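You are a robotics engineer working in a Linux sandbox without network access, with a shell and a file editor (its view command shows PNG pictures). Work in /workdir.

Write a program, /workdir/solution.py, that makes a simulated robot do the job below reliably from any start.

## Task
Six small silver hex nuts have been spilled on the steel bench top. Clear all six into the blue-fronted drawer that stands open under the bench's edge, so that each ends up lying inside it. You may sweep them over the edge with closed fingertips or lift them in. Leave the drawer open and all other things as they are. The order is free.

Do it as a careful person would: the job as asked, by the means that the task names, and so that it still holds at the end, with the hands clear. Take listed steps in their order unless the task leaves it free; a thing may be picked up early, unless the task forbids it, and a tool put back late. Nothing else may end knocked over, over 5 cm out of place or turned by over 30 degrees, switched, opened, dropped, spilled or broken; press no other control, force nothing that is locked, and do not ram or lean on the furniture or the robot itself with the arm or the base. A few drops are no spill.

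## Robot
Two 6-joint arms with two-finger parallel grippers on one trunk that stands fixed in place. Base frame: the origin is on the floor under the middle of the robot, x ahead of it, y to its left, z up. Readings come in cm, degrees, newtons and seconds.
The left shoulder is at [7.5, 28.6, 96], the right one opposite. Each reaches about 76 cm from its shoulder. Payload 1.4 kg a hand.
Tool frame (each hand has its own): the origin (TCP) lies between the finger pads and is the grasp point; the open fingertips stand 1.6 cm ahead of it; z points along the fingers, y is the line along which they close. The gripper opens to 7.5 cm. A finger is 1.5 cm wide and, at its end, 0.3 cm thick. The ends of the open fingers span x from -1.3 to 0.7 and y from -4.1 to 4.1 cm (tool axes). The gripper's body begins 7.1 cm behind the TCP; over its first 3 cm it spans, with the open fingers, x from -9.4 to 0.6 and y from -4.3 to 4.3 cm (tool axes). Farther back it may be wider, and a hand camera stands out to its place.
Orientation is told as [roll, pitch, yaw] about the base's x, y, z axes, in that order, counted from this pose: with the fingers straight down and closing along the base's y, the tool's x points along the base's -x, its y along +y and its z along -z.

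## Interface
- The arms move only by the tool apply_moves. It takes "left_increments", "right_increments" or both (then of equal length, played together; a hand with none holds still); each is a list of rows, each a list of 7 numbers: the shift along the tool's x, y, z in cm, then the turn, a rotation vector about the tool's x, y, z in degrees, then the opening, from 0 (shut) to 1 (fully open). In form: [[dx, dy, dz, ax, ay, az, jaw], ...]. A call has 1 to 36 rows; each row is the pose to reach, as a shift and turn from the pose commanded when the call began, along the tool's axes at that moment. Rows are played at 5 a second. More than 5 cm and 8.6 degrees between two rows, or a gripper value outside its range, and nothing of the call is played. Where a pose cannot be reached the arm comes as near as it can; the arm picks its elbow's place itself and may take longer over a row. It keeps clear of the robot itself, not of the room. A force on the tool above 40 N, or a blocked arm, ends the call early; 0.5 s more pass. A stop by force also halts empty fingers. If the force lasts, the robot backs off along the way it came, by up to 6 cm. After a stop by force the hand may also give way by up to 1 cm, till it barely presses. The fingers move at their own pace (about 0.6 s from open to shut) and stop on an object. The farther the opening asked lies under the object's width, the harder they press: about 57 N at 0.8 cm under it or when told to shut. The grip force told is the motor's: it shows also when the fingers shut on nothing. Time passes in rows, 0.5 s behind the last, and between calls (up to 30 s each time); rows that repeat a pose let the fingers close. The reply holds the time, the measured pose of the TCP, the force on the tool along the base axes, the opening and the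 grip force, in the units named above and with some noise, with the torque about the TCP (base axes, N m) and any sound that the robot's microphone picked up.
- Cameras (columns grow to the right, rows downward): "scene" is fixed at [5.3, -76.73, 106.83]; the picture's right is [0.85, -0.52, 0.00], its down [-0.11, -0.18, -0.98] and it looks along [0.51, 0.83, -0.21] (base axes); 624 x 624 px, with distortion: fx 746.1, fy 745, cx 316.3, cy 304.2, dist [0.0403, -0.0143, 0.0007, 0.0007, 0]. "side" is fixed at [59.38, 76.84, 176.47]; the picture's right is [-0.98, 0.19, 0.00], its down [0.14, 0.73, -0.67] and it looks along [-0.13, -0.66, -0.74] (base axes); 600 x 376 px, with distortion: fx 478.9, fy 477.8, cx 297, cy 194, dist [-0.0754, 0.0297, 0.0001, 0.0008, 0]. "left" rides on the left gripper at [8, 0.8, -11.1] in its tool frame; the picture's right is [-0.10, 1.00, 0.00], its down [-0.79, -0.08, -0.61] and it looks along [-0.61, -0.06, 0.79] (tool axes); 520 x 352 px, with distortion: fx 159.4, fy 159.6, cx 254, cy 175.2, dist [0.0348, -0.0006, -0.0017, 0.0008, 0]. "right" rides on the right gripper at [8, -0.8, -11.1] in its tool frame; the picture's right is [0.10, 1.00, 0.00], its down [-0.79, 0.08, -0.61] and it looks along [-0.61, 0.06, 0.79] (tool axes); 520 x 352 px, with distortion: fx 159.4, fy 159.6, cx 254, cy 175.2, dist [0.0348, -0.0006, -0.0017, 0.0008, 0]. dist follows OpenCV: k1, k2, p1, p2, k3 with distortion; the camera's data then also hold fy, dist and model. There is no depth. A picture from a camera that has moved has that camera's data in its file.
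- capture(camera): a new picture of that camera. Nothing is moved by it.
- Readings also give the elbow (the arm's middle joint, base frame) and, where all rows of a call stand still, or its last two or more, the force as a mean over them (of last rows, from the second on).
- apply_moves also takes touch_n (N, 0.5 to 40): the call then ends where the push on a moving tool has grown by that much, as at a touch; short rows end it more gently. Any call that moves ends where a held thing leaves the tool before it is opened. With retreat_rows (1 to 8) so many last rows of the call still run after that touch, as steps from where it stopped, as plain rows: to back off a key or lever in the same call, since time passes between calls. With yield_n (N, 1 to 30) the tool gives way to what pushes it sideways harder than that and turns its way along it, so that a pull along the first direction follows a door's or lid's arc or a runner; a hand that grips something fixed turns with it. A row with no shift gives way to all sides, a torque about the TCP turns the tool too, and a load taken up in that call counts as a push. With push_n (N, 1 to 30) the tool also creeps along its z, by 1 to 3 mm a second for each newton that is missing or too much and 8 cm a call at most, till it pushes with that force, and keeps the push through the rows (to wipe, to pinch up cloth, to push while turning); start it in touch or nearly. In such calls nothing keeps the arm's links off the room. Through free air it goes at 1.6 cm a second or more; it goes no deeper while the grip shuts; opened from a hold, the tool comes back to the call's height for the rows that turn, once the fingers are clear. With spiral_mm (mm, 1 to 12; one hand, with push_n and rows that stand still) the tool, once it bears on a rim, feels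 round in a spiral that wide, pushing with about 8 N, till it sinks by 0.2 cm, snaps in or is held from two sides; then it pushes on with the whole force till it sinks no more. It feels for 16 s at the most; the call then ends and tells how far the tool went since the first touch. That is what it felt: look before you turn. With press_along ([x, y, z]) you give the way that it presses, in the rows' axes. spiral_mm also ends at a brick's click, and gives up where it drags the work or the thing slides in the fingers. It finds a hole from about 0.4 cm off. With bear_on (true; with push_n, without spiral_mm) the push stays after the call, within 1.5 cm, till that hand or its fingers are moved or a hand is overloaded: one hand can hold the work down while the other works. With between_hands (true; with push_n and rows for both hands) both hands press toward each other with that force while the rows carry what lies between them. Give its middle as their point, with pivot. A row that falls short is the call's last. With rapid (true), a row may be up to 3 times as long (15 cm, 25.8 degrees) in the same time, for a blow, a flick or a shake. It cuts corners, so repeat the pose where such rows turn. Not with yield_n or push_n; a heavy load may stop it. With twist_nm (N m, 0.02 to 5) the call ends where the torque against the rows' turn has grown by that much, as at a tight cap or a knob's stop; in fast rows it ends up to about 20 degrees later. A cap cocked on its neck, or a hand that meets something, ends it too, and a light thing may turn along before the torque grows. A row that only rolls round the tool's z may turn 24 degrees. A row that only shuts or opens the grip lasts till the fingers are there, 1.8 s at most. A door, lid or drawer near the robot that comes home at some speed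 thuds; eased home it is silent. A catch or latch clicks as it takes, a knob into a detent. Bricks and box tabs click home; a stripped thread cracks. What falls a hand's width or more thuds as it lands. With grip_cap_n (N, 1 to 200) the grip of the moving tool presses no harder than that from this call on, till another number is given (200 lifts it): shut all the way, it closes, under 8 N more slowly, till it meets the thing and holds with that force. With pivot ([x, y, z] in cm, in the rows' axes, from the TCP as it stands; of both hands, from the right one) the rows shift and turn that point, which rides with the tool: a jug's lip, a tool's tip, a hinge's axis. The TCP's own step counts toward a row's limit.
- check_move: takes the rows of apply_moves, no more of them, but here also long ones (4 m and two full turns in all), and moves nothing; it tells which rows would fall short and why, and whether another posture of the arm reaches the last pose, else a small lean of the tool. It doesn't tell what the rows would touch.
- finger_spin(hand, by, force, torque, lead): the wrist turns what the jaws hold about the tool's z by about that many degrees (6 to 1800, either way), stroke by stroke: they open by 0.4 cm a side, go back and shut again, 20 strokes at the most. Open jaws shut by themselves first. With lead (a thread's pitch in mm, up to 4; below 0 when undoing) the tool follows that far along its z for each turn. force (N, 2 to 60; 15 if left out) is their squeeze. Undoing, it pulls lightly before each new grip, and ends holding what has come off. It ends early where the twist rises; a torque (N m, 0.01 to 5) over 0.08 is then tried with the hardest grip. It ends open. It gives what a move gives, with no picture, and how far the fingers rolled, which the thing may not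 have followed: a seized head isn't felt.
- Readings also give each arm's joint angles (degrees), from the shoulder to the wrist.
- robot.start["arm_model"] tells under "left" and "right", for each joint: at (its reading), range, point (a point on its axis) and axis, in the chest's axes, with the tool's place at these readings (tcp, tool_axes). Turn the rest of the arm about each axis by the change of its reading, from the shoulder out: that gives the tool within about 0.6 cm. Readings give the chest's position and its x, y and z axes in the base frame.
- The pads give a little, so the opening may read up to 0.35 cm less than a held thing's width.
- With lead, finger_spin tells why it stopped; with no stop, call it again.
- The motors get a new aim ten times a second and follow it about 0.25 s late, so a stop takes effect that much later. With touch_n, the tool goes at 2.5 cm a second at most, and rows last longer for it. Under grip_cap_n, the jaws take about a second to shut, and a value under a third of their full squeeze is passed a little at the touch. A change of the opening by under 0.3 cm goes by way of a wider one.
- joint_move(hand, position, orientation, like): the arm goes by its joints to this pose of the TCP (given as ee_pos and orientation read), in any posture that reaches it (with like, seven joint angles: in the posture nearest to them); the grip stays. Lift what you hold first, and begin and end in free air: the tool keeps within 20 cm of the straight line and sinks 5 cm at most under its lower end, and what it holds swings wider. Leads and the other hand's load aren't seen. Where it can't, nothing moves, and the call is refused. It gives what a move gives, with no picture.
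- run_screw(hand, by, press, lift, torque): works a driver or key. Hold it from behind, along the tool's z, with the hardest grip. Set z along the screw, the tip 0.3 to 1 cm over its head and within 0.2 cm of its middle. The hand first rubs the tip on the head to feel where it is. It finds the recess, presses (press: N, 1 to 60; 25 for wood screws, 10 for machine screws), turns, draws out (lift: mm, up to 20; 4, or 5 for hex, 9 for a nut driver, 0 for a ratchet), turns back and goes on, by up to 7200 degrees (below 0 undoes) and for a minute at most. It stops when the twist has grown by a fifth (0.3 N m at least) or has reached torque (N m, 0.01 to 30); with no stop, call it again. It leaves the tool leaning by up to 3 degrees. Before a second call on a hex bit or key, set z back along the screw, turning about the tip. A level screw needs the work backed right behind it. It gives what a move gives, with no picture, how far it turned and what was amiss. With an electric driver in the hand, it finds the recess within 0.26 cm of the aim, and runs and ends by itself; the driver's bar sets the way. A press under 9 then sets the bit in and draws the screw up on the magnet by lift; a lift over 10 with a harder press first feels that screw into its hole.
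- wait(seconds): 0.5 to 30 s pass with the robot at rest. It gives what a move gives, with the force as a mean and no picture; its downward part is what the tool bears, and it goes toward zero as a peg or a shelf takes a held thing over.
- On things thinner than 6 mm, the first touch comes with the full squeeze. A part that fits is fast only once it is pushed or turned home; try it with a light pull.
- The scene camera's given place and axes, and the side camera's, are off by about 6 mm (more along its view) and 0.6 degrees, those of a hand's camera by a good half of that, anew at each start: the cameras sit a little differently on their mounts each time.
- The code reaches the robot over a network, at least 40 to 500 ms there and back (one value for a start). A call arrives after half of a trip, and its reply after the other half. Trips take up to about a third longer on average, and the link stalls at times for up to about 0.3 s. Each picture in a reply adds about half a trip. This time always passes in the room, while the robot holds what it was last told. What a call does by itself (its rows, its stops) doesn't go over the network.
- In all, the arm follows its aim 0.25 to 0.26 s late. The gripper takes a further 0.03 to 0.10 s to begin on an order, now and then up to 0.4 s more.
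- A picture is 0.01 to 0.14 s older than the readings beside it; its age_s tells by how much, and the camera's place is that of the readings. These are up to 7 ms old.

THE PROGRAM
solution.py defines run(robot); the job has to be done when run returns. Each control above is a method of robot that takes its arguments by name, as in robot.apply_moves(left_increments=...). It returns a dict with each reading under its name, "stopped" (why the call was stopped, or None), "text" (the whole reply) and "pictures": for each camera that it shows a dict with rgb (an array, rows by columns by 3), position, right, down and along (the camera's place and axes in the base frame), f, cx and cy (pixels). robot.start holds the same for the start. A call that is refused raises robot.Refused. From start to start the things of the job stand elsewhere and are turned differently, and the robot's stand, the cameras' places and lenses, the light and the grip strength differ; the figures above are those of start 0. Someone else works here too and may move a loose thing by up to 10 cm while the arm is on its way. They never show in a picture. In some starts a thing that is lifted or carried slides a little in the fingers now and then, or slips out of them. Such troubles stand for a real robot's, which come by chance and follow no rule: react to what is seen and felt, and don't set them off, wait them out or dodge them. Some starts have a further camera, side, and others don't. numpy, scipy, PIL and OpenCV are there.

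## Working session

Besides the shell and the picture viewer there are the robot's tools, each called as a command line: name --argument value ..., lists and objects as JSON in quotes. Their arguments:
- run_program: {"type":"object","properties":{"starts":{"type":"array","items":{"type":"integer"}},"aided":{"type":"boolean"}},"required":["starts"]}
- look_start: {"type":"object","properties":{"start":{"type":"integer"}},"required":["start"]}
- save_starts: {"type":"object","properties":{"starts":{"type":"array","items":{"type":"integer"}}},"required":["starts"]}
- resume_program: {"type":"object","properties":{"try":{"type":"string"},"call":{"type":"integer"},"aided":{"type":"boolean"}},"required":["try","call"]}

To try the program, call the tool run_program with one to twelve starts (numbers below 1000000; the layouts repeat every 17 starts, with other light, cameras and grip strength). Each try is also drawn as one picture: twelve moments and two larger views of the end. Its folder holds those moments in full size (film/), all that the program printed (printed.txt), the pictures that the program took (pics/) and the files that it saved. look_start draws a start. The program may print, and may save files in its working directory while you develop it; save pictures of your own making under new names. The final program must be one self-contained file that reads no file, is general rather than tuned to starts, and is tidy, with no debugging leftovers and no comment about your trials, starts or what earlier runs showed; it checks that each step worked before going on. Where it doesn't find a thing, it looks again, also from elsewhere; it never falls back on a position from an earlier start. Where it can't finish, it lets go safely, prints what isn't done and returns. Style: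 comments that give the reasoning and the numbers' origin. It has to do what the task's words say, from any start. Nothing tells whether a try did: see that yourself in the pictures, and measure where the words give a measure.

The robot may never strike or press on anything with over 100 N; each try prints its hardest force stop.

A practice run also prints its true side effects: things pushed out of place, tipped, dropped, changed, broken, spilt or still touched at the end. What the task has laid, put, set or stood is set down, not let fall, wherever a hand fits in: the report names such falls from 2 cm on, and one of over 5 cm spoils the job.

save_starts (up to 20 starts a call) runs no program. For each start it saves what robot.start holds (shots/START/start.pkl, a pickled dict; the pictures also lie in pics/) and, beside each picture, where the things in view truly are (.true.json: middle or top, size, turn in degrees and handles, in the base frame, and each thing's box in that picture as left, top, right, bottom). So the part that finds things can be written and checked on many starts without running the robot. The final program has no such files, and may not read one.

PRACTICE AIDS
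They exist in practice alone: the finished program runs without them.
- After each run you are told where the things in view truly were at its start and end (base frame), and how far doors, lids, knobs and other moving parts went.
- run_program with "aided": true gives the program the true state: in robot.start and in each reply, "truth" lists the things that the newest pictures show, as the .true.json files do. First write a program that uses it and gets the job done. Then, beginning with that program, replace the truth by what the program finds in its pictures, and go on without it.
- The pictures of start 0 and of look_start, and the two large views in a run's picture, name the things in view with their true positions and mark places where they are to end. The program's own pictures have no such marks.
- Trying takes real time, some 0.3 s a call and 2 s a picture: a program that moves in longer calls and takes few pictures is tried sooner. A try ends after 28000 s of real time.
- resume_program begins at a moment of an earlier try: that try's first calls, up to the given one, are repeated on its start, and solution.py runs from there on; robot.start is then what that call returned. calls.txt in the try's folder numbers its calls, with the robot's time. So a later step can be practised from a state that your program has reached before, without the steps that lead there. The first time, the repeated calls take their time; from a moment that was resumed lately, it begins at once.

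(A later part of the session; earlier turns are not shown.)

```bash
cd /workdir && cat main.py && cat dev.py && ls runs
```

```text
"""Clear six hex nuts from the bench top into the open drawer under its edge.

Each nut is pinched, carried low over the bench and set down on the drawer's
floor.  The readings of the hands are off by degrees and millimetres, so all is
measured with the hand cameras, which are rigid with the fingers, and heights
are found by touch.  Lengths are in cm and angles in degrees, in the base frame;
the robot stands square to the bench, whose edge therefore runs along y.
"""
import cv2
import numpy as np
from scipy.optimize import least_squares
from scipy.spatial.transform import Rotation

NUT_COUNT = 6
NUT_HEIGHT = 0.8          # an M10 nut: 1.6 across its flats, 1.85 across its corners
NUT_RADIUS = 0.93

# Sizes of the furniture, measured in pictures.  Where it stands is found anew.
FRONT_WIDTH = 54.6        # the blue drawer front
FRONT_THICKNESS = 1.9
FRONT_DROP = 3.4          # from the bench top down to the top of that front
FLOOR_DROP = 15.6         # from the bench top down to the drawer's floor

# The gripper, in tool axes.
FULL_OPENING = 7.5
TIP = np.array([0.5, 0.0, 1.6])       # the fingers' corner that touches first when they point forward
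PAD = np.array([0.05, 0.0, 1.25])     # middle of the part of the pads that is level with a nut
BODY = np.array([-3.0, 0.0, -8.5])    # middle of the 8.6 cm wide plate that carries the fingers
WRIST = np.array([-4.4, 0.0, -24.0])  # the wrist's pitch joint, from the arm model
FINGERS_DOWN = np.diag([-1.0, 1.0, -1.0])
UP = np.array([0.0, 0.0, 1.0])


class Trouble(Exception):
    """A step did not work; the message says which."""


def turn(vector):
    return Rotation.from_rotvec(vector, degrees=True).as_matrix()


def turn_vector(matrix):
    return Rotation.from_matrix(matrix).as_rotvec(degrees=True)


def attitude(tilt, heading=0.0):
    """Tool axes with the fingers `tilt` from straight down, towards `heading`."""
    return turn([0, 0, heading]) @ turn([0, -tilt, 0]) @ FINGERS_DOWN


def grid(xs, ys, z):
    return np.stack(np.broadcast_arrays(xs[:, None], ys[None, :], z), -1)


# ------------------------------------------------------------------ the hands

class Shot:
    """A hand camera's picture, with the tool pose that was read when it was taken."""

    def __init__(self, picture, tcp, axes):
        self.rgb = picture["rgb"].astype(np.float32)
        self.grey = self.rgb.mean(2)
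        # Ratios of colours do not depend on the light; 12 tames the grain of dark pixels.
        log = np.log(cv2.GaussianBlur(self.rgb, (0, 0), 0.7) + 12)
        self.lightness = log.mean(2)
        self.blueness = log[..., 2] - (log[..., 0] + log[..., 1]) / 2
        self.matrix = np.array([[picture["f"], 0, picture["cx"]],
                                [0, picture.get("fy", picture["f"]), picture["cy"]], [0, 0, 1.0]])
        self.dist = np.array(picture.get("dist", np.zeros(5)), float)
        self.place = np.array(picture["position"], float)
        self.frame = np.array([picture["right"], picture["down"], picture["along"]], float).T
        self.tcp, self.axes = tcp, axes


class View:
    """A shot's geometry, once the readings' error and the camera's mounting are allowed for.

    `error` is a turn about the TCP and a shift, both along the base axes; `mount`
    is the camera's shift along the tool axes.
    """

    def __init__(self, shot, error, mount):
        self.shot = shot
        fix = turn(error[:3])
        self.frame = fix @ shot.frame
        self.place = shot.tcp + error[3:] + fix @ (shot.place - shot.tcp + shot.axes @ mount)

    def pixels(self, points):
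        local = (points - self.place) @ self.frame
        depth = np.maximum(local[..., 2], 1e-3)
        x, y = (np.clip(local[..., k] / depth, -3, 3) for k in (0, 1))
        k1, k2, p1, p2, k3 = self.shot.dist
        r2 = x * x + y * y
        radial = 1 + r2 * (k1 + r2 * (k2 + r2 * k3))
        bent = np.stack([x * radial + 2 * p1 * x * y + p2 * (r2 + 2 * x * x),
                         y * radial + 2 * p2 * x * y + p1 * (r2 + 2 * y * y)], -1)
        return bent * np.diag(self.shot.matrix)[:2] + self.shot.matrix[:2, 2]

    def on_level(self, pixels, z):
        """The points at height z that these pixels show."""
        flat = cv2.undistortPoints(np.array(pixels, float).reshape(-1, 1, 2), self.shot.matrix, self.shot.dist)
        rays = np.c_[flat[:, 0], np.ones(len(flat))] @ self.frame.T
        return self.place + rays * ((z - self.place[2]) / rays[:, 2:])

    def sample(self, image, points):
        """The image's values at a grid of points, and which of those lie in the picture."""
        u, v = np.moveaxis(self.pixels(points).astype(np.float32), -1, 0)
        inside = (u > 0) & (v > 0) & (u < image.shape[1] - 1) & (v < image.shape[0] - 1)
        return cv2.remap(image, u, v, cv2.INTER_CUBIC, borderMode=cv2.BORDER_REPLICATE), inside


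class Hand:
    """One arm, steered by its fingertips (TIP) in corrected coordinates."""

    def __init__(self, robot, name):
        self.robot, self.name = robot, name
        self.side = 1 if name == "left" else -1
        self.reading = robot.start
        self.command = self.read_pose()   # rows count from the commanded pose, which no reply tells
        self.opening = FULL_OPENING
        self.error = np.zeros(6)          # the correction now in force, as in View
        self.bench_error = np.zeros(6)    # ... the one for work on the bench
        self.drawer_error = np.zeros(6)   # ... and the one for the sideways posture in the drawer
        self.mount = np.zeros(3)
        self.bench = None                 # the furniture, as this arm's readings place it
        self.touches = []                 # where the fingertips have met the bench top
        joints = np.array(robot.start["arm_model"][name]["point"]) + robot.start["chest position"]
        self.column = joints[0][:2]       # the arm's upright first axis
        self.shoulder = np.array([np.linalg.norm(joints[1][:2] - self.column), joints[1][2]])

    def read_pose(self):
        angles = self.reading[self.name + "_orientation"]
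        return (np.array(self.reading[self.name + "_ee_pos"], float),
                Rotation.from_euler("xyz", angles, degrees=True).as_matrix() @ FINGERS_DOWN)

    def corrected(self, tcp, axes):
        axes = turn(self.error[:3]) @ axes
        return tcp + self.error[3:] + axes @ TIP, axes

    @property
    def tip(self):
        return self.corrected(*self.read_pose())[0]

    @property
    def axes(self):
        return self.corrected(*self.read_pose())[1]

    @property
    def aim(self):
        return self.corrected(*self.command)[0]

    @property
    def width(self):
        return self.reading[self.name + "_gripper_width"]

    def move(self, tip, axes=None, opening=None, step=3.0, rest=1):
        """Go there in a straight line, `step` cm a row.  False if the call ended early or fell short."""
        tip0, axes0 = self.corrected(*self.command)
        swing = np.zeros(3) if axes is None else turn_vector(axes @ axes0.T)
        shift = np.asarray(tip, float) - tip0
        if opening is not None:
            self.opening = opening
        count = int(np.ceil(max(np.linalg.norm(shift) / step, np.linalg.norm(swing) / 6, 1) - 1e-6))
        poses = []
        for share in [k / count for k in range(1, count + 1)] + [1.0] * rest:
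            now = turn(swing * share) @ axes0
            poses.append((tip0 + shift * share - now @ TIP - self.error[3:], turn(-self.error[:3]) @ now))
        for first in range(0, len(poses), 36):
            tcp, frame = self.command
            part = poses[first:first + 36]
            rows = [np.r_[frame.T @ (p - tcp), turn_vector(frame.T @ a), self.opening / FULL_OPENING].tolist()
                    for p, a in part]
            self.reading = self.robot.apply_moves(**{self.name + "_increments": rows})
            if self.reading["stopped"] or "out of reach" in self.reading["text"]:
                self.command = self.read_pose()
                return False
            self.command = part[-1]
        return True

    def shift(self, by, **how):
        return self.move(self.aim + by, **how)

    def set_opening(self, opening):
        self.shift(np.zeros(3), opening=opening, rest=4)

    def feel_down(self, lowest):
        """Sink until something bears the hand, and rest on it lightly.

        Joint friction swamps the force readings, but the arm is soft (about
        4.5 N/cm), so a surface shows as the hand no longer following its aim.
        Friction alone holds it up to 1 cm above the aim.
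        """
        heights = [self.tip[2]]
        while self.tip[2] > lowest:
            if not self.shift(-0.5 * UP, step=0.25):
                raise Trouble("the hand was stopped on its way down")
            heights.append(self.tip[2])
            if len(heights) > 2 and heights[-3] - heights[-1] < 0.3 and self.tip[2] - self.aim[2] > 1.3:
                self.shift(0.8 * UP, step=0.4)
                return
        raise Trouble("no surface was felt where one was seen")

    def shoot(self):
        return Shot(self.robot.capture(camera=self.name)["pictures"][self.name], *self.read_pose())

    def view(self, shot=None):
        return View(shot or self.shoot(), self.error, self.mount)

    def top_at(self, xy):
        """The bench top's height in this arm's readings, which sag more the farther it reaches."""
        if not self.touches:
            return self.bench.top
        touches = np.array(self.touches)
        weights = 1 / (np.sum((touches[:, :2] - xy) ** 2, 1) + 4) ** 2
        return float(weights @ touches[:, 2] / weights.sum())

    def park(self):
        """Up and out to the arm's own side, where the other arm has the bench to itself."""
        self.move([27, self.side * 34, self.shoulder[1] + 2], attitude(8))


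# ----------------------------------------------------- finding bench and drawer

class Bench:
    """x of the bench's edge and of the drawer front's inner face, y of the drawer's middle, z of the top."""

    def __init__(self, edge, front, middle, top):
        self.edge, self.front, self.middle, self.top = edge, front, middle, top

    def feature(self, name):
        """A straight, level edge: the axis across it, its place on that axis and its height."""
        rim = self.top - FRONT_DROP
        return {"edge": (0, self.edge, self.top),
                "inner": (0, self.front, rim),
                "outer": (0, self.front - FRONT_THICKNESS, rim),
                "left end": (1, self.middle + FRONT_WIDTH / 2, rim),
                "right end": (1, self.middle - FRONT_WIDTH / 2, rim)}[name]

    def misses(self, view, sightings):
        """How far the sighted pixels lie off their edges."""
        misses = []
        for name, pixels in sightings.items():
            axis, place, z = self.feature(name)
            misses.extend(view.on_level(pixels, z)[:, axis] - place)
        return np.array(misses)


def steps_up(view, image, points):
    """For each column of a grid of points: where the image rises most steeply, and by how much."""
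    values, inside = view.sample(image, points)
    k = np.arange(-12.0, 13.0)
    kernel = k * np.exp(-k * k / 50)
    rise = cv2.filter2D(values, -1, (kernel / kernel[k > 0].sum())[:, None])
    rise *= cv2.erode(inside.astype(np.uint8), np.ones((13, 1)))
    return points[rise.argmax(0), np.arange(points.shape[1])], rise.max(0)


def find_line(view, bench, name, margin):
    """Two pixels on one of the long edges, sought within `margin` of where it is expected; or None."""
    shot = view.shot
    # The blue stands about 0.4 above its surroundings, the lit top about 0.3 above the slab's face.
    image, least = {"edge": (shot.lightness, 0.06), "inner": (-shot.blueness, 0.12),
                    "outer": (shot.blueness, 0.12)}[name]
    _, x, z = bench.feature(name)
    points, rise = steps_up(view, image, grid(x + np.arange(-margin, margin, 0.05),
                                              bench.middle + np.arange(-23, 23, 0.5), z))
    points = points[rise > least]
    on_line = np.zeros(len(points), bool)
    for k, a in enumerate(points):
        for b in points[k + 10::4]:
            slope = (b[0] - a[0]) / (b[1] - a[1])
            near = np.abs(points[:, 0] - a[0] - slope * (points[:, 1] - a[1])) < 0.15
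            if near.sum() > on_line.sum():
                on_line = near
    if on_line.sum() < 20:
        return None
    line = np.polyfit(points[on_line, 1], points[on_line, 0], 1)
    ys = np.percentile(points[on_line, 1], [10, 90])
    return view.pixels(np.c_[np.polyval(line, ys), ys, [z, z]])


def find_edges(view, bench, margin):
    """The bench's edge, and that top edge of the blue front which is its outline from here."""
    rim = "inner" if view.place[0] < bench.front else "outer"
    lines = {name: find_line(view, bench, name, margin) for name in ("edge", rim)}
    if any(pixels is None for pixels in lines.values()):
        raise Trouble("the edges of bench and drawer were not seen")
    return lines


def find_ends(view, bench):
    """A pixel on either end of the blue front's top face."""
    ends = {}
    for name, inward in (("left end", -1), ("right end", 1)):
        _, y, z = bench.feature(name)
        strip = grid(bench.front - np.linspace(0.5, 1.3, 5), y + inward * np.arange(-7, 7, 0.05), z)
        points, rise = steps_up(view, view.shot.blueness, strip.transpose(1, 0, 2))
        if np.median(rise) < 0.1:
            raise Trouble("the ends of the drawer front were not seen")
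        ends[name] = view.pixels(np.median(points, 0)[None])
    return ends


def guess_bench(view):
    """A first idea from the largest blue patch, whose known width tells how far below it is."""
    count, labels, stats, _ = cv2.connectedComponentsWithStats((view.shot.blueness > 0.22).astype(np.uint8))
    if count < 2 or stats[1:, cv2.CC_STAT_AREA].max() < 1000:
        raise Trouble("no blue drawer front was seen")
    pixels = np.argwhere(labels == 1 + stats[1:, cv2.CC_STAT_AREA].argmax())[:, ::-1]
    rays = view.on_level(pixels, view.place[2] - 1) - view.place
    points = view.place + rays * FRONT_WIDTH / np.ptp(rays[:, 1])
    front = np.median(points[:, 0]) + FRONT_THICKNESS / 2
    # A drawer that takes the hand stands out by some 12 cm; the search round this is wide.
    return Bench(front + 12, front, (points[:, 1].min() + points[:, 1].max()) / 2, points[0, 2] + FRONT_DROP)


def fit_bench(hand, seen):
    """The furniture's place and the hand's turn error that suit all (shot, sightings) in `seen`."""
    before = np.array([hand.bench.edge, hand.bench.front, hand.bench.middle, hand.bench.top])

    def residuals(x):
        error = np.r_[x[:3], 0, 0, 0]
        misses = [Bench(*x[3:]).misses(View(shot, error, hand.mount), found) for shot, found in seen]
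        # Edges are good to 1.5 mm and the readings to 3 degrees; the last term only keeps the fit bounded.
        return np.r_[np.concatenate(misses) / 0.15, x[:3] / 3, (x[3:] - before) / 5]
< truncated lines 327-343 >
...w(high)
            seen = [(high, {**find_edges(view, hand.bench, 2), **find_ends(view, hand.bench)})]
            fit_bench(hand, seen)
            hand.move([hand.bench.front + 4, hand.side * y, hand.bench.top + 4], attitude(0))
            low = hand.shoot()
            fit_bench(hand, seen + [(low, find_edges(hand.view(low), hand.bench, 4))])
        except Trouble as trouble:
            print(f"{hand.name} hand: {trouble}; looking again")
            continue
        hand.bench_error, hand.drawer_error = hand.error.copy(), hand.error.copy()
        return
    raise Trouble("the open drawer was not found")


def find_fingertip(shot, near):
    """The pixel of the black finger's point that lies near this one, or None."""
    left, top = (int(round(c)) - 16 for c in near)
    patch = cv2.resize(shot.grey[top:top + 33, left:left + 33], None, fx=4, fy=4, interpolation=cv2.INTER_CUBIC)
    dark, light = np.percentile(patch[-16:], 10), np.median(patch[:66])
    _, labels = cv2.connectedComponents((patch < (dark + light) / 2).astype(np.uint8))
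    if light < 1.6 * dark or not labels[-1].any():
        return None
    rows, columns = np.nonzero(labels == np.bincount(labels[-1][labels[-1] > 0]).argmax())
    # The finger comes in from below and ends in a point; anything blunter has merged with it.
    if rows.min() == 0 or np.ptp(columns[rows < rows.min() + 16]) > 32:
        return None
    point = np.array([columns[rows < rows.min() + 4].mean(), rows.min()])
    return (point + 0.5) / 4 - 0.5 + [left, top]


def calibrate_mount(hand, shot):
    """Find how the camera sits on the gripper from the open fingertips, seen against the bench."""
    half = hand.width / 2 + 0.1       # the points lie 0.1 outside the pads' faces
    tips = shot.tcp + (TIP + [[0, -half, 0], [0, half, 0]]) @ shot.axes.T

    def expected(mount):
        return View(shot, np.zeros(6), mount).pixels(tips)

    found = [find_fingertip(shot, pixel) for pixel in expected(np.zeros(3))]
    if any(pixel is None for pixel in found):
        return None
    fit = least_squares(lambda mount: (expected(mount) - found).ravel(), np.zeros(3))
    return fit.x if np.abs(fit.fun).max() < 1.2 and np.linalg.norm(fit.x) < 1.8 else None


# ----------------------------------------------------------------- finding nuts

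def circle(centre, radius, angles):
    return centre + radius * np.c_[np.cos(angles), np.sin(angles), np.zeros(len(angles))][None]


def looks_like_nut(view, centre):
    """Is this dark spot in a small metal thing on plain ground, not a stain or a hole in a fixture?"""
    away = np.arctan2(*(centre - view.place)[1::-1])
    # The nut's side hides the ground on the camera's side, so that part of the circle is left out.
    ground = view.sample(view.shot.rgb, circle(centre, 1.7, away + np.radians(np.arange(-120, 121, 12))))[0][0]
    level = np.median(ground.mean(1))
    plain = np.mean(np.abs(ground.mean(1) - level) < 0.18 * level)
    colour = np.median(ground, 0)
    around = np.radians(np.arange(0, 360, 15))
    face = view.sample(view.shot.grey, circle(centre, 0.65, around))[0]
    flank = view.sample(view.shot.grey, circle(centre, 1.05, around))[0]
    shine = np.percentile(face, 90) / level - 1
    shade = 1 - np.percentile(flank, 5) / level
    return level > 55 and np.ptp(colour) < 0.3 * level and plain > 0.6 and shine > -0.05 and shine + shade > 0.25


def find_nuts(view, top, xs, ys):
    """Middles (x, y) of the nuts on a level surface at height `top`, within these ranges.

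    The picture is redrawn as if from above, 1 mm a pixel.  A nut's face may be
    brighter or duller than the bench, but its bore is darker than the face all round.
    """
    points = grid(np.arange(*xs, 0.1), np.arange(*ys, 0.1), top + NUT_HEIGHT)
    flat, inside = view.sample(view.shot.grey, points)
    smooth = cv2.GaussianBlur(flat, (0, 0), 0.8)
    offsets = np.round(circle(np.zeros(3), 6.3, np.radians(np.arange(0, 360, 30)))[0, :, :2]).astype(int)
    face = np.sort([np.roll(smooth, offset, (0, 1)) for offset in offsets], 0)[:2].mean(0)
    score = (face - cv2.GaussianBlur(flat, (0, 0), 1.3)) / (np.abs(face) + 20)
    score *= cv2.erode(inside.astype(np.uint8), np.ones((15, 15)), borderValue=0)
    peaks = (score == cv2.dilate(score, np.ones((13, 13)))) & (score > 0.2)
    nuts = []
    for centre in points[peaks][np.argsort(-score[peaks])]:
        if looks_like_nut(view, centre) and not any(hidden_by(view, nut, centre) for nut in nuts):
            nuts.append(centre)
    return [nut[:2] for nut in nuts]


def hidden_by(view, nut, point):
    """Does the line of sight through `point` meet this nut (its face or its dark flank)?"""
    ray = point - view.place
    below = point + np.linspace(0, NUT_HEIGHT, 9)[:, None] * ray / -ray[2]
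    return np.linalg.norm(below[:, :2] - nut[:2], axis=1).min() < NUT_RADIUS + 0.3


def survey(hand, across):
    """The nuts that this hand sees from above the bench, `across` cm to its side of the drawer's middle."""
    bench, nuts = hand.bench, []
    hand.error = hand.bench_error
    y = bench.middle + hand.side * across
    shots = []
    # A high look covers the first 25 cm of the bench, a lower one the strip behind that.
    for depth, height, tilt in ((4, 16, 18), (15, 11, 30)):
        hand.move([bench.edge + depth, y, bench.top + height], attitude(tilt), opening=FULL_OPENING)
        shots.append(hand.shoot())
    mounts = [m for m in (calibrate_mount(hand, shot) for shot in shots) if m is not None]
    if mounts and not hand.mount.any():
        hand.mount = mounts[0]
    for shot in shots[::-1]:
        found = find_nuts(hand.view(shot), bench.top, (bench.edge - 2, bench.edge + 33), (y - 22, y + 22))
        nuts += [nut for nut in found if all(np.linalg.norm(nut - other) > 2.5 for other in nuts)]
    return nuts


# ------------------------------------------------------------ picking a nut up

def direction(heading):
    return np.array([np.cos(np.radians(heading)), np.sin(np.radians(heading))])


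def plan_grasp(hand, nut, others, attempt):
    """Tool axes and opening for this nut."""
    outward = nut - hand.column
    radial = np.degrees(np.arctan2(outward[1], outward[0]))
    # Fixtures stand at the back of the bench; there the gripper's body must lean away from them.
    least_tilt = np.interp(nut[0] - hand.bench.edge, [14, 25], [25, 42])
    options = []
    for swing in range(-40, 41, 10):
        for tilt in np.linspace(least_tilt, 45, 9):
            axes = attitude(tilt, radial + swing)
            wrist = np.r_[nut, hand.bench.top] + axes @ (WRIST - TIP)
            stretch = np.linalg.norm([np.linalg.norm(wrist[:2] - hand.column), wrist[2]] - hand.shoulder)
            if stretch < 46:
                break
        for opening in (4.5, 3.8, 3.2):
            fingers = [nut + side * (opening / 2 + 0.2) * axes[:2, 1] for side in (-1, -0.5, 0.5, 1)]
            room = min([np.linalg.norm(finger - other) for finger in fingers for other in others], default=9)
            cost = (abs(swing - (0, 20, -20)[attempt % 3]) / 40 + (4.5 - opening) / 2
                    + 3 * max(0, 2.4 - room) + max(0, stretch - 48))
            options.append((cost, stretch, axes, opening))
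    _, stretch, axes, opening = min(options, key=lambda option: option[0])
    if stretch > 51.3:
        raise Trouble("the nut lies out of reach")
    return axes, opening


def nuts_near(hand, xy, top, reach):
    """The nuts that a new picture shows within `reach` of xy, the nearest first."""
    xs = (max(xy[0] - reach - 1, hand.bench.edge - 2.5), xy[0] + reach + 1)
    nuts = find_nuts(hand.view(), top, xs, (xy[1] - reach - 1, xy[1] + reach + 1))
    nuts = [nut for nut in nuts if np.linalg.norm(nut - xy) < reach]
    return sorted(nuts, key=lambda nut: np.linalg.norm(nut - xy))


def pad_offset(hand, nut):
    """The level shift that would bring the pads' middle to the nut."""
    return np.r_[nut - (hand.tip + hand.axes @ (PAD - TIP))[:2], 0]


def pick(hand, nut, others, attempt):
    """Pinch the nut that was seen about here, and lift it."""
    hand.error = hand.bench_error
    for _ in range(3):
        axes, opening = plan_grasp(hand, nut, others, attempt)
        top = hand.top_at(nut)
        hand.move(np.r_[nut, top + 4.5], axes, opening)
        seen = nuts_near(hand, nut, top, 12)
        if not seen:
            raise Trouble("the nut is not where it was seen")
        moved = np.linalg.norm(seen[0] - nut)
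        nut, others = seen[0], seen[1:]
        if moved < 2.5:
            break
    hand.move(np.r_[(hand.aim + pad_offset(hand, nut))[:2], top + 1.2], step=0.8)
    for _ in range(4):
        hand.shift(pad_offset(hand, nut) - 0.5 * UP, step=0.4)
        hand.feel_down(top - 3)
        top = hand.tip[2]
        seen = nuts_near(hand, nut, top, 5)
        if not seen:
            raise Trouble("the nut is not between the fingers")
        nut = seen[0]
        offset = pad_offset(hand, nut)
        sideways = offset @ hand.axes[:, 1]
        if abs(sideways) < 0.6 and np.linalg.norm(offset - sideways * hand.axes[:, 1]) < 0.3:
            break
        hand.move(np.r_[hand.aim[:2], top + 2.5], step=0.8)
        hand.move(np.r_[(hand.aim + offset)[:2], top + 0.7], step=0.5)
    hand.touches.append(hand.tip)
    hand.set_opening(0)
    hand.move(np.r_[hand.aim[:2], top + 3.5], step=0.8)
    if not holds(hand):
        raise Trouble("the fingers did not keep the nut")


def holds(hand):
    return hand.opening == 0 and hand.width > 0.4


# -------------------------------------------------- setting it down in the drawer

def sight_gap(hand):
    """Correct the hand's pose by the two edges of the gap that it hangs over."""
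    shot = hand.shoot()
    found = find_edges(hand.view(shot), hand.bench, 3)
    before = hand.error

    def residuals(error):
        misses = hand.bench.misses(View(shot, error, hand.mount), found)
        return np.r_[misses / 0.08, (error - before) / [2, 2, 2, 0.8, 0.8, 0.6]]

    fit = least_squares(residuals, before)
    if np.abs(fit.fun).max() > 4:
        raise Trouble("the gap is not where it was")
    hand.error = hand.drawer_error = fit.x
    return hand.view(shot)


def set_down(hand, spot):
    """Carry the nut to the drawer and let go of it on the floor, `spot` cm to the left of its middle."""
    bench = hand.bench
    axes = turn([0, -10, 0]) @ attitude(15, -90 * hand.side)
    x = (bench.edge + bench.front) / 2 - (axes @ (BODY - TIP))[0]
    y = bench.middle + spot
    floor = bench.top - FLOOR_DROP
    hand.error = hand.drawer_error
    hand.move([bench.edge + 2, y, bench.top + 3.5], axes, step=2)
    if not holds(hand):
        raise Trouble("the nut slipped out over the bench")
    hand.move([x - 1, y, bench.top + 3], axes, step=2)
    hand.move([x - 0.5, y, bench.top - 4], axes, step=1.5)
    sight_gap(hand)
    hand.move([x - 0.5, y, floor + 6], axes, step=1.2)
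    hand.move([x + hand.aim[0] - hand.tip[0], y, floor + 1.8], axes, step=1.0)
    hand.feel_down(floor - 2)
    hand.set_opening(3.2)
    hand.move([x - 0.5, y, floor + 6], axes, step=1.2)
    hand.move([x - 0.5, y, bench.top + 5], axes, step=2)


def run(robot):
    hands = [Hand(robot, "left"), Hand(robot, "right")]
    for hand in hands:
        hand.park()
    spots = list(np.arange(-5.5, 12.1, 2.5))
    for hand in hands:
        locate_bench(hand)
        nuts = survey(hand, 10)
        print(hand.name, np.round(nuts, 1).tolist())
        mine = sorted([n for n in nuts if n[1] > 0 or hand.side < 0], key=lambda n: n[0])
        for nut in mine:
            nuts = [n for n in nuts if n is not nut]
            try:
                pick(hand, nut, nuts, 0)
                set_down(hand, spots.pop(-1 if hand.side > 0 else 0))
            except Trouble as trouble:
                print(f"{hand.name} hand: {trouble}")
                hand.move(np.r_[hand.aim[:2], hand.bench.top + 6])
        hand.park()


# ---- practice wrapper
import pickle as _pk
np.set_printoptions(precision=2,suppress=True,linewidth=200)
_log=open('dev.txt','w'); _shots=[]; _S={'truth':[],'n':0}
def _p(*a): print(*a,file=_log,flush=True)
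class _R:
    def __init__(s,r): s.r=r; s.start=r.start; s.Refused=r.Refused; _S['truth']=r.start.get('truth',[])
    def __getattr__(s,n):
        def f(**k):
            L=getattr(s.r,n)(**k); _S['n']+=1
            if 'truth' in L: _S['truth']=L['truth']
            if n=='capture': _S['pic']=L['pictures'][k['camera']]
            extra=[l for l in L['text'].split('\n') if any(w in l for w in('out of reach','sound','hear','thud','micro','click'))]
            if L['stopped'] or extra: _p('   !!',_S['n'],L['stopped'],extra)
            return L
        return f
def _nuts(): return np.array([t['centre'] for t in _S['truth'] if t['name']=='nut']).reshape(-1,3)
_mv=Hand.move
def _move(s,*a,**k):
    r=_mv(s,*a,**k); _p('   mv',_S['n'],s.name[0],s.reading['clock'],'aim',s.aim,'lag',s.tip-s.aim,'F',s.reading[s.name+'_wrist_force'],'w',s.width); return r
Hand.move=_move
_sh=Hand.shoot
def _shoot(s):
    import sys
    r=_sh(s); f=sys._getframe(1); names=[]
    while f and len(names)<5: names.append(f.f_code.co_name); f=f.f_back
    _shots.append(dict(hand=s.name,pic=_S['pic'],tcp=r.tcp,axes=r.axes,error=s.error.copy(),mount=s.mount.copy(),truth=_S['truth'],who=names,width=s.width,n=_S['n'],bench=vars(s.bench).copy() if s.bench else None,finds=[])); r.rec=_shots[-1]; return r
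Hand.shoot=_shoot
def _wrap(name,post):
    if name not in globals(): return
    f=globals()[name]
    def g(*a,**k):
        try: r=f(*a,**k)
        except Trouble as e: _p(name,'TROUBLE',_S['n'],e); raise
        post(r,*a); return r
    globals()[name]=g
def _fn(r,view,top,xs,ys,*a): view.shot.rec['finds'].append(dict(place=view.place,frame=view.frame,top=top,xs=xs,ys=ys,nuts=r))
_wrap('find_nuts',_fn)
_wrap('locate_bench',lambda r,h:_p('BENCH',h.name,np.array(list(vars(h.bench).values())),h.error[:3]))
_wrap('calibrate_mount',lambda r,h,*s:_p('MOUNT',h.name,r,h.mount))
_wrap('sight_gap',lambda r,h:_p('GAP',_S['n'],h.name,h.error))
_wrap('nuts_near',lambda r,h,xy,top,reach:_p('NEAR',_S['n'],h.name,'top %.2f'%top,len(r),r and (r[0],'off',(lambda o:np.array([np.cross(h.axes[:,1],UP)@o,h.axes[:,1]@o]))(pad_offset(h,r[0])))))
_wrap('pick',lambda r,h,*a:_p('PICKED',_S['n'],h.name,'w',h.width,'tip',h.tip,[(t['centre'],t['tilt']) for t in _S['truth'] if t['name']=='nut' and t['centre'][2]>83]))
_fd=Hand.feel_down
def _feel(s,*a):
    r=_fd(s,*a); _p('FELT',_S['n'],s.name,s.tip,'rel top %.2f'%(s.tip[2]-s.bench.top),[(t['centre'],t['foot_top_z'][0]) for t in _S['truth'] if t['name']=='nut' and t['tilt']>5 and t['tilt']<175])
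    if SCENE and s.tip[2]<75: s.robot.capture(camera='scene')
    return r
Hand.feel_down=_feel
SCENE=False
_run=run
def run(robot):
    try: _run(_R(robot))
    finally: _pk.dump(_shots,open('shots.pkl','wb'))
002_start0
003_start0
004_start0
005_start0
005_start10
005_start12
005_start2
```

```bash
cd /workdir && sed -n 322,348p main.py; tail -3 solution.py; cat lib.py mont.py
```

```text
        error = np.r_[x[:3], 0, 0, 0]
        misses = [Bench(*x[3:]).misses(View(shot, error, hand.mount), found) for shot, found in seen]
        # Edges are good to 1.5 mm and the readings to 3 degrees; the last term only keeps the fit bounded.
        return np.r_[np.concatenate(misses) / 0.15, x[:3] / 3, (x[3:] - before) / 5]

    fit = least_squares(residuals, np.r_[hand.error[:3], before])
    if np.abs(fit.fun).max() > 5:
        raise Trouble("the edges that were seen do not fit a drawer")
    hand.error, hand.bench = np.r_[fit.x[:3], 0, 0, 0], Bench(*fit.x[3:])


def locate_bench(hand):
    """Look at the drawer from two heights: that tells its place apart from the hand's own tilt."""
    for x, y in ((26, 4), (24, 1), (29, 8)):
        hand.error = np.zeros(6)
        hand.move([x, hand.side * y, hand.shoulder[1] + 1.5], attitude(0), opening=0)
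        high = hand.shoot()
        try:
            hand.bench = guess_bench(hand.view(high))
            fit_bench(hand, [(high, find_edges(hand.view(high), hand.bench, 8))])
            view = hand.view(high)
            seen = [(high, {**find_edges(view, hand.bench, 2), **find_ends(view, hand.bench)})]
            fit_bench(hand, seen)
            hand.move([hand.bench.front + 4, hand.side * y, hand.bench.top + 4], attitude(0))
            low = hand.shoot()
            fit_bench(hand, seen + [(low, find_edges(hand.view(low), hand.bench, 4))])
        except Trouble as trouble:
    try: _run(_R(robot))
    finally: _pk.dump(_shots,open('shots.pkl','wb'))
SCENE=True
import pickle, json, glob, sys, numpy as np, cv2
from scipy.spatial.transform import Rotation as Rot
from scipy.optimize import least_squares
np.set_printoptions(precision=2,suppress=True,linewidth=160)
def load(s): return pickle.load(open(f'shots/{s}/start.pkl','rb'))
def truth(s,c): return json.load(open(f'shots/{s}/pics/000_{c}.true.json'))['things']
def K(p): return np.array([[p['f'],0,p['cx']],[0,p.get('fy',p['f']),p['cy']],[0,0,1.]])
def Rc(p): return np.array([p['right'],p['down'],p['along']],float).T
def proj(p,X,R=None,t=None):
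    R=Rc(p) if R is None else R; t=np.array(p['position']) if t is None else t
    Y=(np.atleast_2d(X)-t)@R
    u,_=cv2.projectPoints(Y.astype(float),np.zeros(3),np.zeros(3),K(p),np.array(p.get('dist',[0]*5),float))
    return u[:,0]
def ray(p,uv,R=None):
    R=Rc(p) if R is None else R
    n=cv2.undistortPoints(np.array(uv,float).reshape(-1,1,2),K(p),np.array(p.get('dist',[0]*5),float))[:,0]
    return np.c_[n,np.ones(len(n))]@R.T
def onz(p,uv,z,R=None,t=None):
    t=np.array(p['position']) if t is None else t
    d=ray(p,uv,R); return t+d*((z-t[2])/d[:,2])[:,None]
def corners(t):
    s=np.array(t['size'])/2; R=Rot.from_euler('z',t['yaw'],degrees=True).as_matrix()
    c=np.array([[a,b,d] for a in(-1,1) for b in(-1,1) for d in(-1,1)])*s
    return c@R.T+t['centre']
import cv2, numpy as np, sys
def montage(files, cols, out, scale=1.0, labels=True):
    ims=[cv2.imread(f) if isinstance(f,str) else f for f in files]
    ims=[cv2.resize(i,None,fx=scale,fy=scale,interpolation=cv2.INTER_AREA if scale<1 else cv2.INTER_CUBIC) for i in ims]
    h=max(i.shape[0] for i in ims); w=max(i.shape[1] for i in ims)
    rows=(len(ims)+cols-1)//cols
    M=np.zeros((rows*h,cols*w,3),np.uint8)
    for k,i in enumerate(ims):
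        i=i.copy()
        if labels and isinstance(files[k],str):
            cv2.putText(i,files[k][-28:],(3,12),0,0.4,(0,255,255),1)
        M[k//cols*h:k//cols*h+i.shape[0],k%cols*w:k%cols*w+i.shape[1]]=i
    cv2.imwrite(out,M)
if __name__=='__main__':
    montage(sys.argv[4:],int(sys.argv[2]),sys.argv[1],float(sys.argv[3]))
```

run_program --starts '[0,12]' --aided true

```text
start 0: the program ran to its end; ended at 364 s after 214 calls; force stops 0; side effects: nut was dropped, not set down; nut was let fall 20 cm into its place; picture: runs/006_start0/film.png
truly, at the start (base frame, cm): nut middle [64.1, -14.6, 82.4], turned 67.0 degrees; left bench drawer top [50.0, -5.0, 66.4], turned -90.0 degrees; nut middle [63.3, -26.8, 82.4], turned 128.0 degrees; nut middle [53.4, -16.4, 82.4], turned 39.0 degrees; nut middle [56.7, -9.6, 82.4], turned -60.0 degrees; nut middle [47.2, 5.3, 82.4], turned 145.0 degrees; nut middle [51.7, 9.6, 82.4], turned 152.0 degrees; left bench drawer middle [40.6, -5.0, 70.0], slid to 16.0 (shut 0.0, open 38.0); tape measure middle [38.0, -19.0, 69.7], turned -70.0 degrees; flat screwdriver middle [44.0, 7.0, 67.9], turned -93.0 degrees; pliers middle [52.2, 6.8, 67.2], turned -85.0 degrees; socket middle [49.0, -17.0, 67.8], turned -90.0 degrees
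truly, at the end (base frame, cm): nut middle [64.3, -14.6, 82.4], turned 67.0 degrees; left bench drawer top [50.0, -5.0, 66.4], turned -90.0 degrees; nut middle [55.6, -25.7, 82.8], turned 38.0 degrees; nut middle [53.5, -15.7, 82.4], turned 35.0 degrees; nut middle [34.7, -10.3, 66.8], turned 9.0 degrees; nut middle [35.8, 7.5, 66.8], turned 91.0 degrees; nut middle [35.7, 4.8, 66.8], turned 93.0 degrees; tape measure middle [38.0, -19.0, 69.7], turned -70.0 degrees; socket middle [49.0, -17.0, 67.8], turned -90.0 degrees; left bench drawer middle [40.6, -5.0, 70.0], slid to 15.97 (shut 0.0, open 38.0); flat screwdriver middle [44.0, 7.0, 67.9], turned -93.0 degrees
truly, parts that move: left bench drawer slides from 0 (shut) to 380 (open) mm: 160 at the start, 159.7 to 160 on the way, 159.7 at the end; cradle lock lever turns from 0 (shut) to 80 (open) degrees: 0 at the start, 0 to 0 on the way, 0 at the end
left [[56.6, -8.1], [53.6, -14.5], [51.7, 9.8], [63.5, -12.6], [47.2, 6.1], [68.8, -4.2]]
right [[58.4, -9.6], [55.0, -16.6], [66.9, -15.0], [66.8, -28.7]]
right hand: the fingers did not keep the nut
right hand: the gap is not where it was
right hand: the nut slipped out over the bench
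right hand: the fingers did not keep the nut

start 12: the program ran to its end; ended at 397 s after 248 calls; force stops 1, the hardest at 40 N; side effects: nut is still touched; nut was dropped, not set down; nut was let fall 21 cm into its place; picture: runs/006_start12/film.png
truly, at the start (base frame, cm): nut middle [48.2, -4.1, 82.4], turned 133.0 degrees; nut middle [59.4, -7.7, 82.4], turned 88.0 degrees; nut middle [42.8, -6.2, 82.4], turned -153.0 degrees; nut middle [50.0, -14.5, 82.4], turned -23.0 degrees; nut middle [52.7, 9.6, 82.4], turned -27.0 degrees; nut middle [38.8, 7.2, 82.4], turned 103.0 degrees; left bench drawer middle [35.6, 0.0, 70.0], slid to 16.0 (shut 0.0, open 38.0); flat screwdriver middle [39.0, 12.0, 67.9], turned -93.0 degrees; tape measure middle [33.0, -14.0, 69.7], turned -70.0 degrees; locating pin middle [65.4, 2.5, 82.6], turned -176.0 degrees; locating pin middle [71.0, 14.1, 86.8], turned -90.0 degrees; locating pin middle [71.0, 10.4, 86.8], turned -90.0 degrees; locating pin middle [71.0, 6.6, 86.8], turned -90.0 degrees; pin block middle [71.0, 8.5, 83.7], turned -90.0 degrees
truly, at the end (base frame, cm): nut middle [31.2, -2.9, 66.8], turned -165.0 degrees; nut middle [26.9, -33.5, 98.1], turned 67.0 degrees; nut middle [31.3, -5.3, 66.8], turned -92.0 degrees; nut middle [31.3, -0.4, 66.8], turned 42.0 degrees; nut middle [31.4, 9.9, 66.8], turned -87.0 degrees; nut middle [31.4, 12.1, 66.8], turned 18.0 degrees; tape measure middle [33.7, -14.0, 69.7], turned -70.0 degrees; flat screwdriver middle [39.8, 12.0, 67.9], turned -93.0 degrees; socket middle [44.8, -12.0, 67.8], turned -90.0 degrees
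truly, parts that move: left bench drawer slides from 0 (shut) to 380 (open) mm: 160 at the start, 152.4 to 160 on the way, 152.4 at the end
left [[53.4, 9.1], [49.1, -5.0], [43.7, -7.1], [60.9, -8.9], [39.4, 6.9]]
left hand: the hand was stopped on its way down
right [[51.9, -14.5], [49.6, -3.5], [44.0, -5.8], [62.2, -7.2]]
right hand: the gap is not where it was
```

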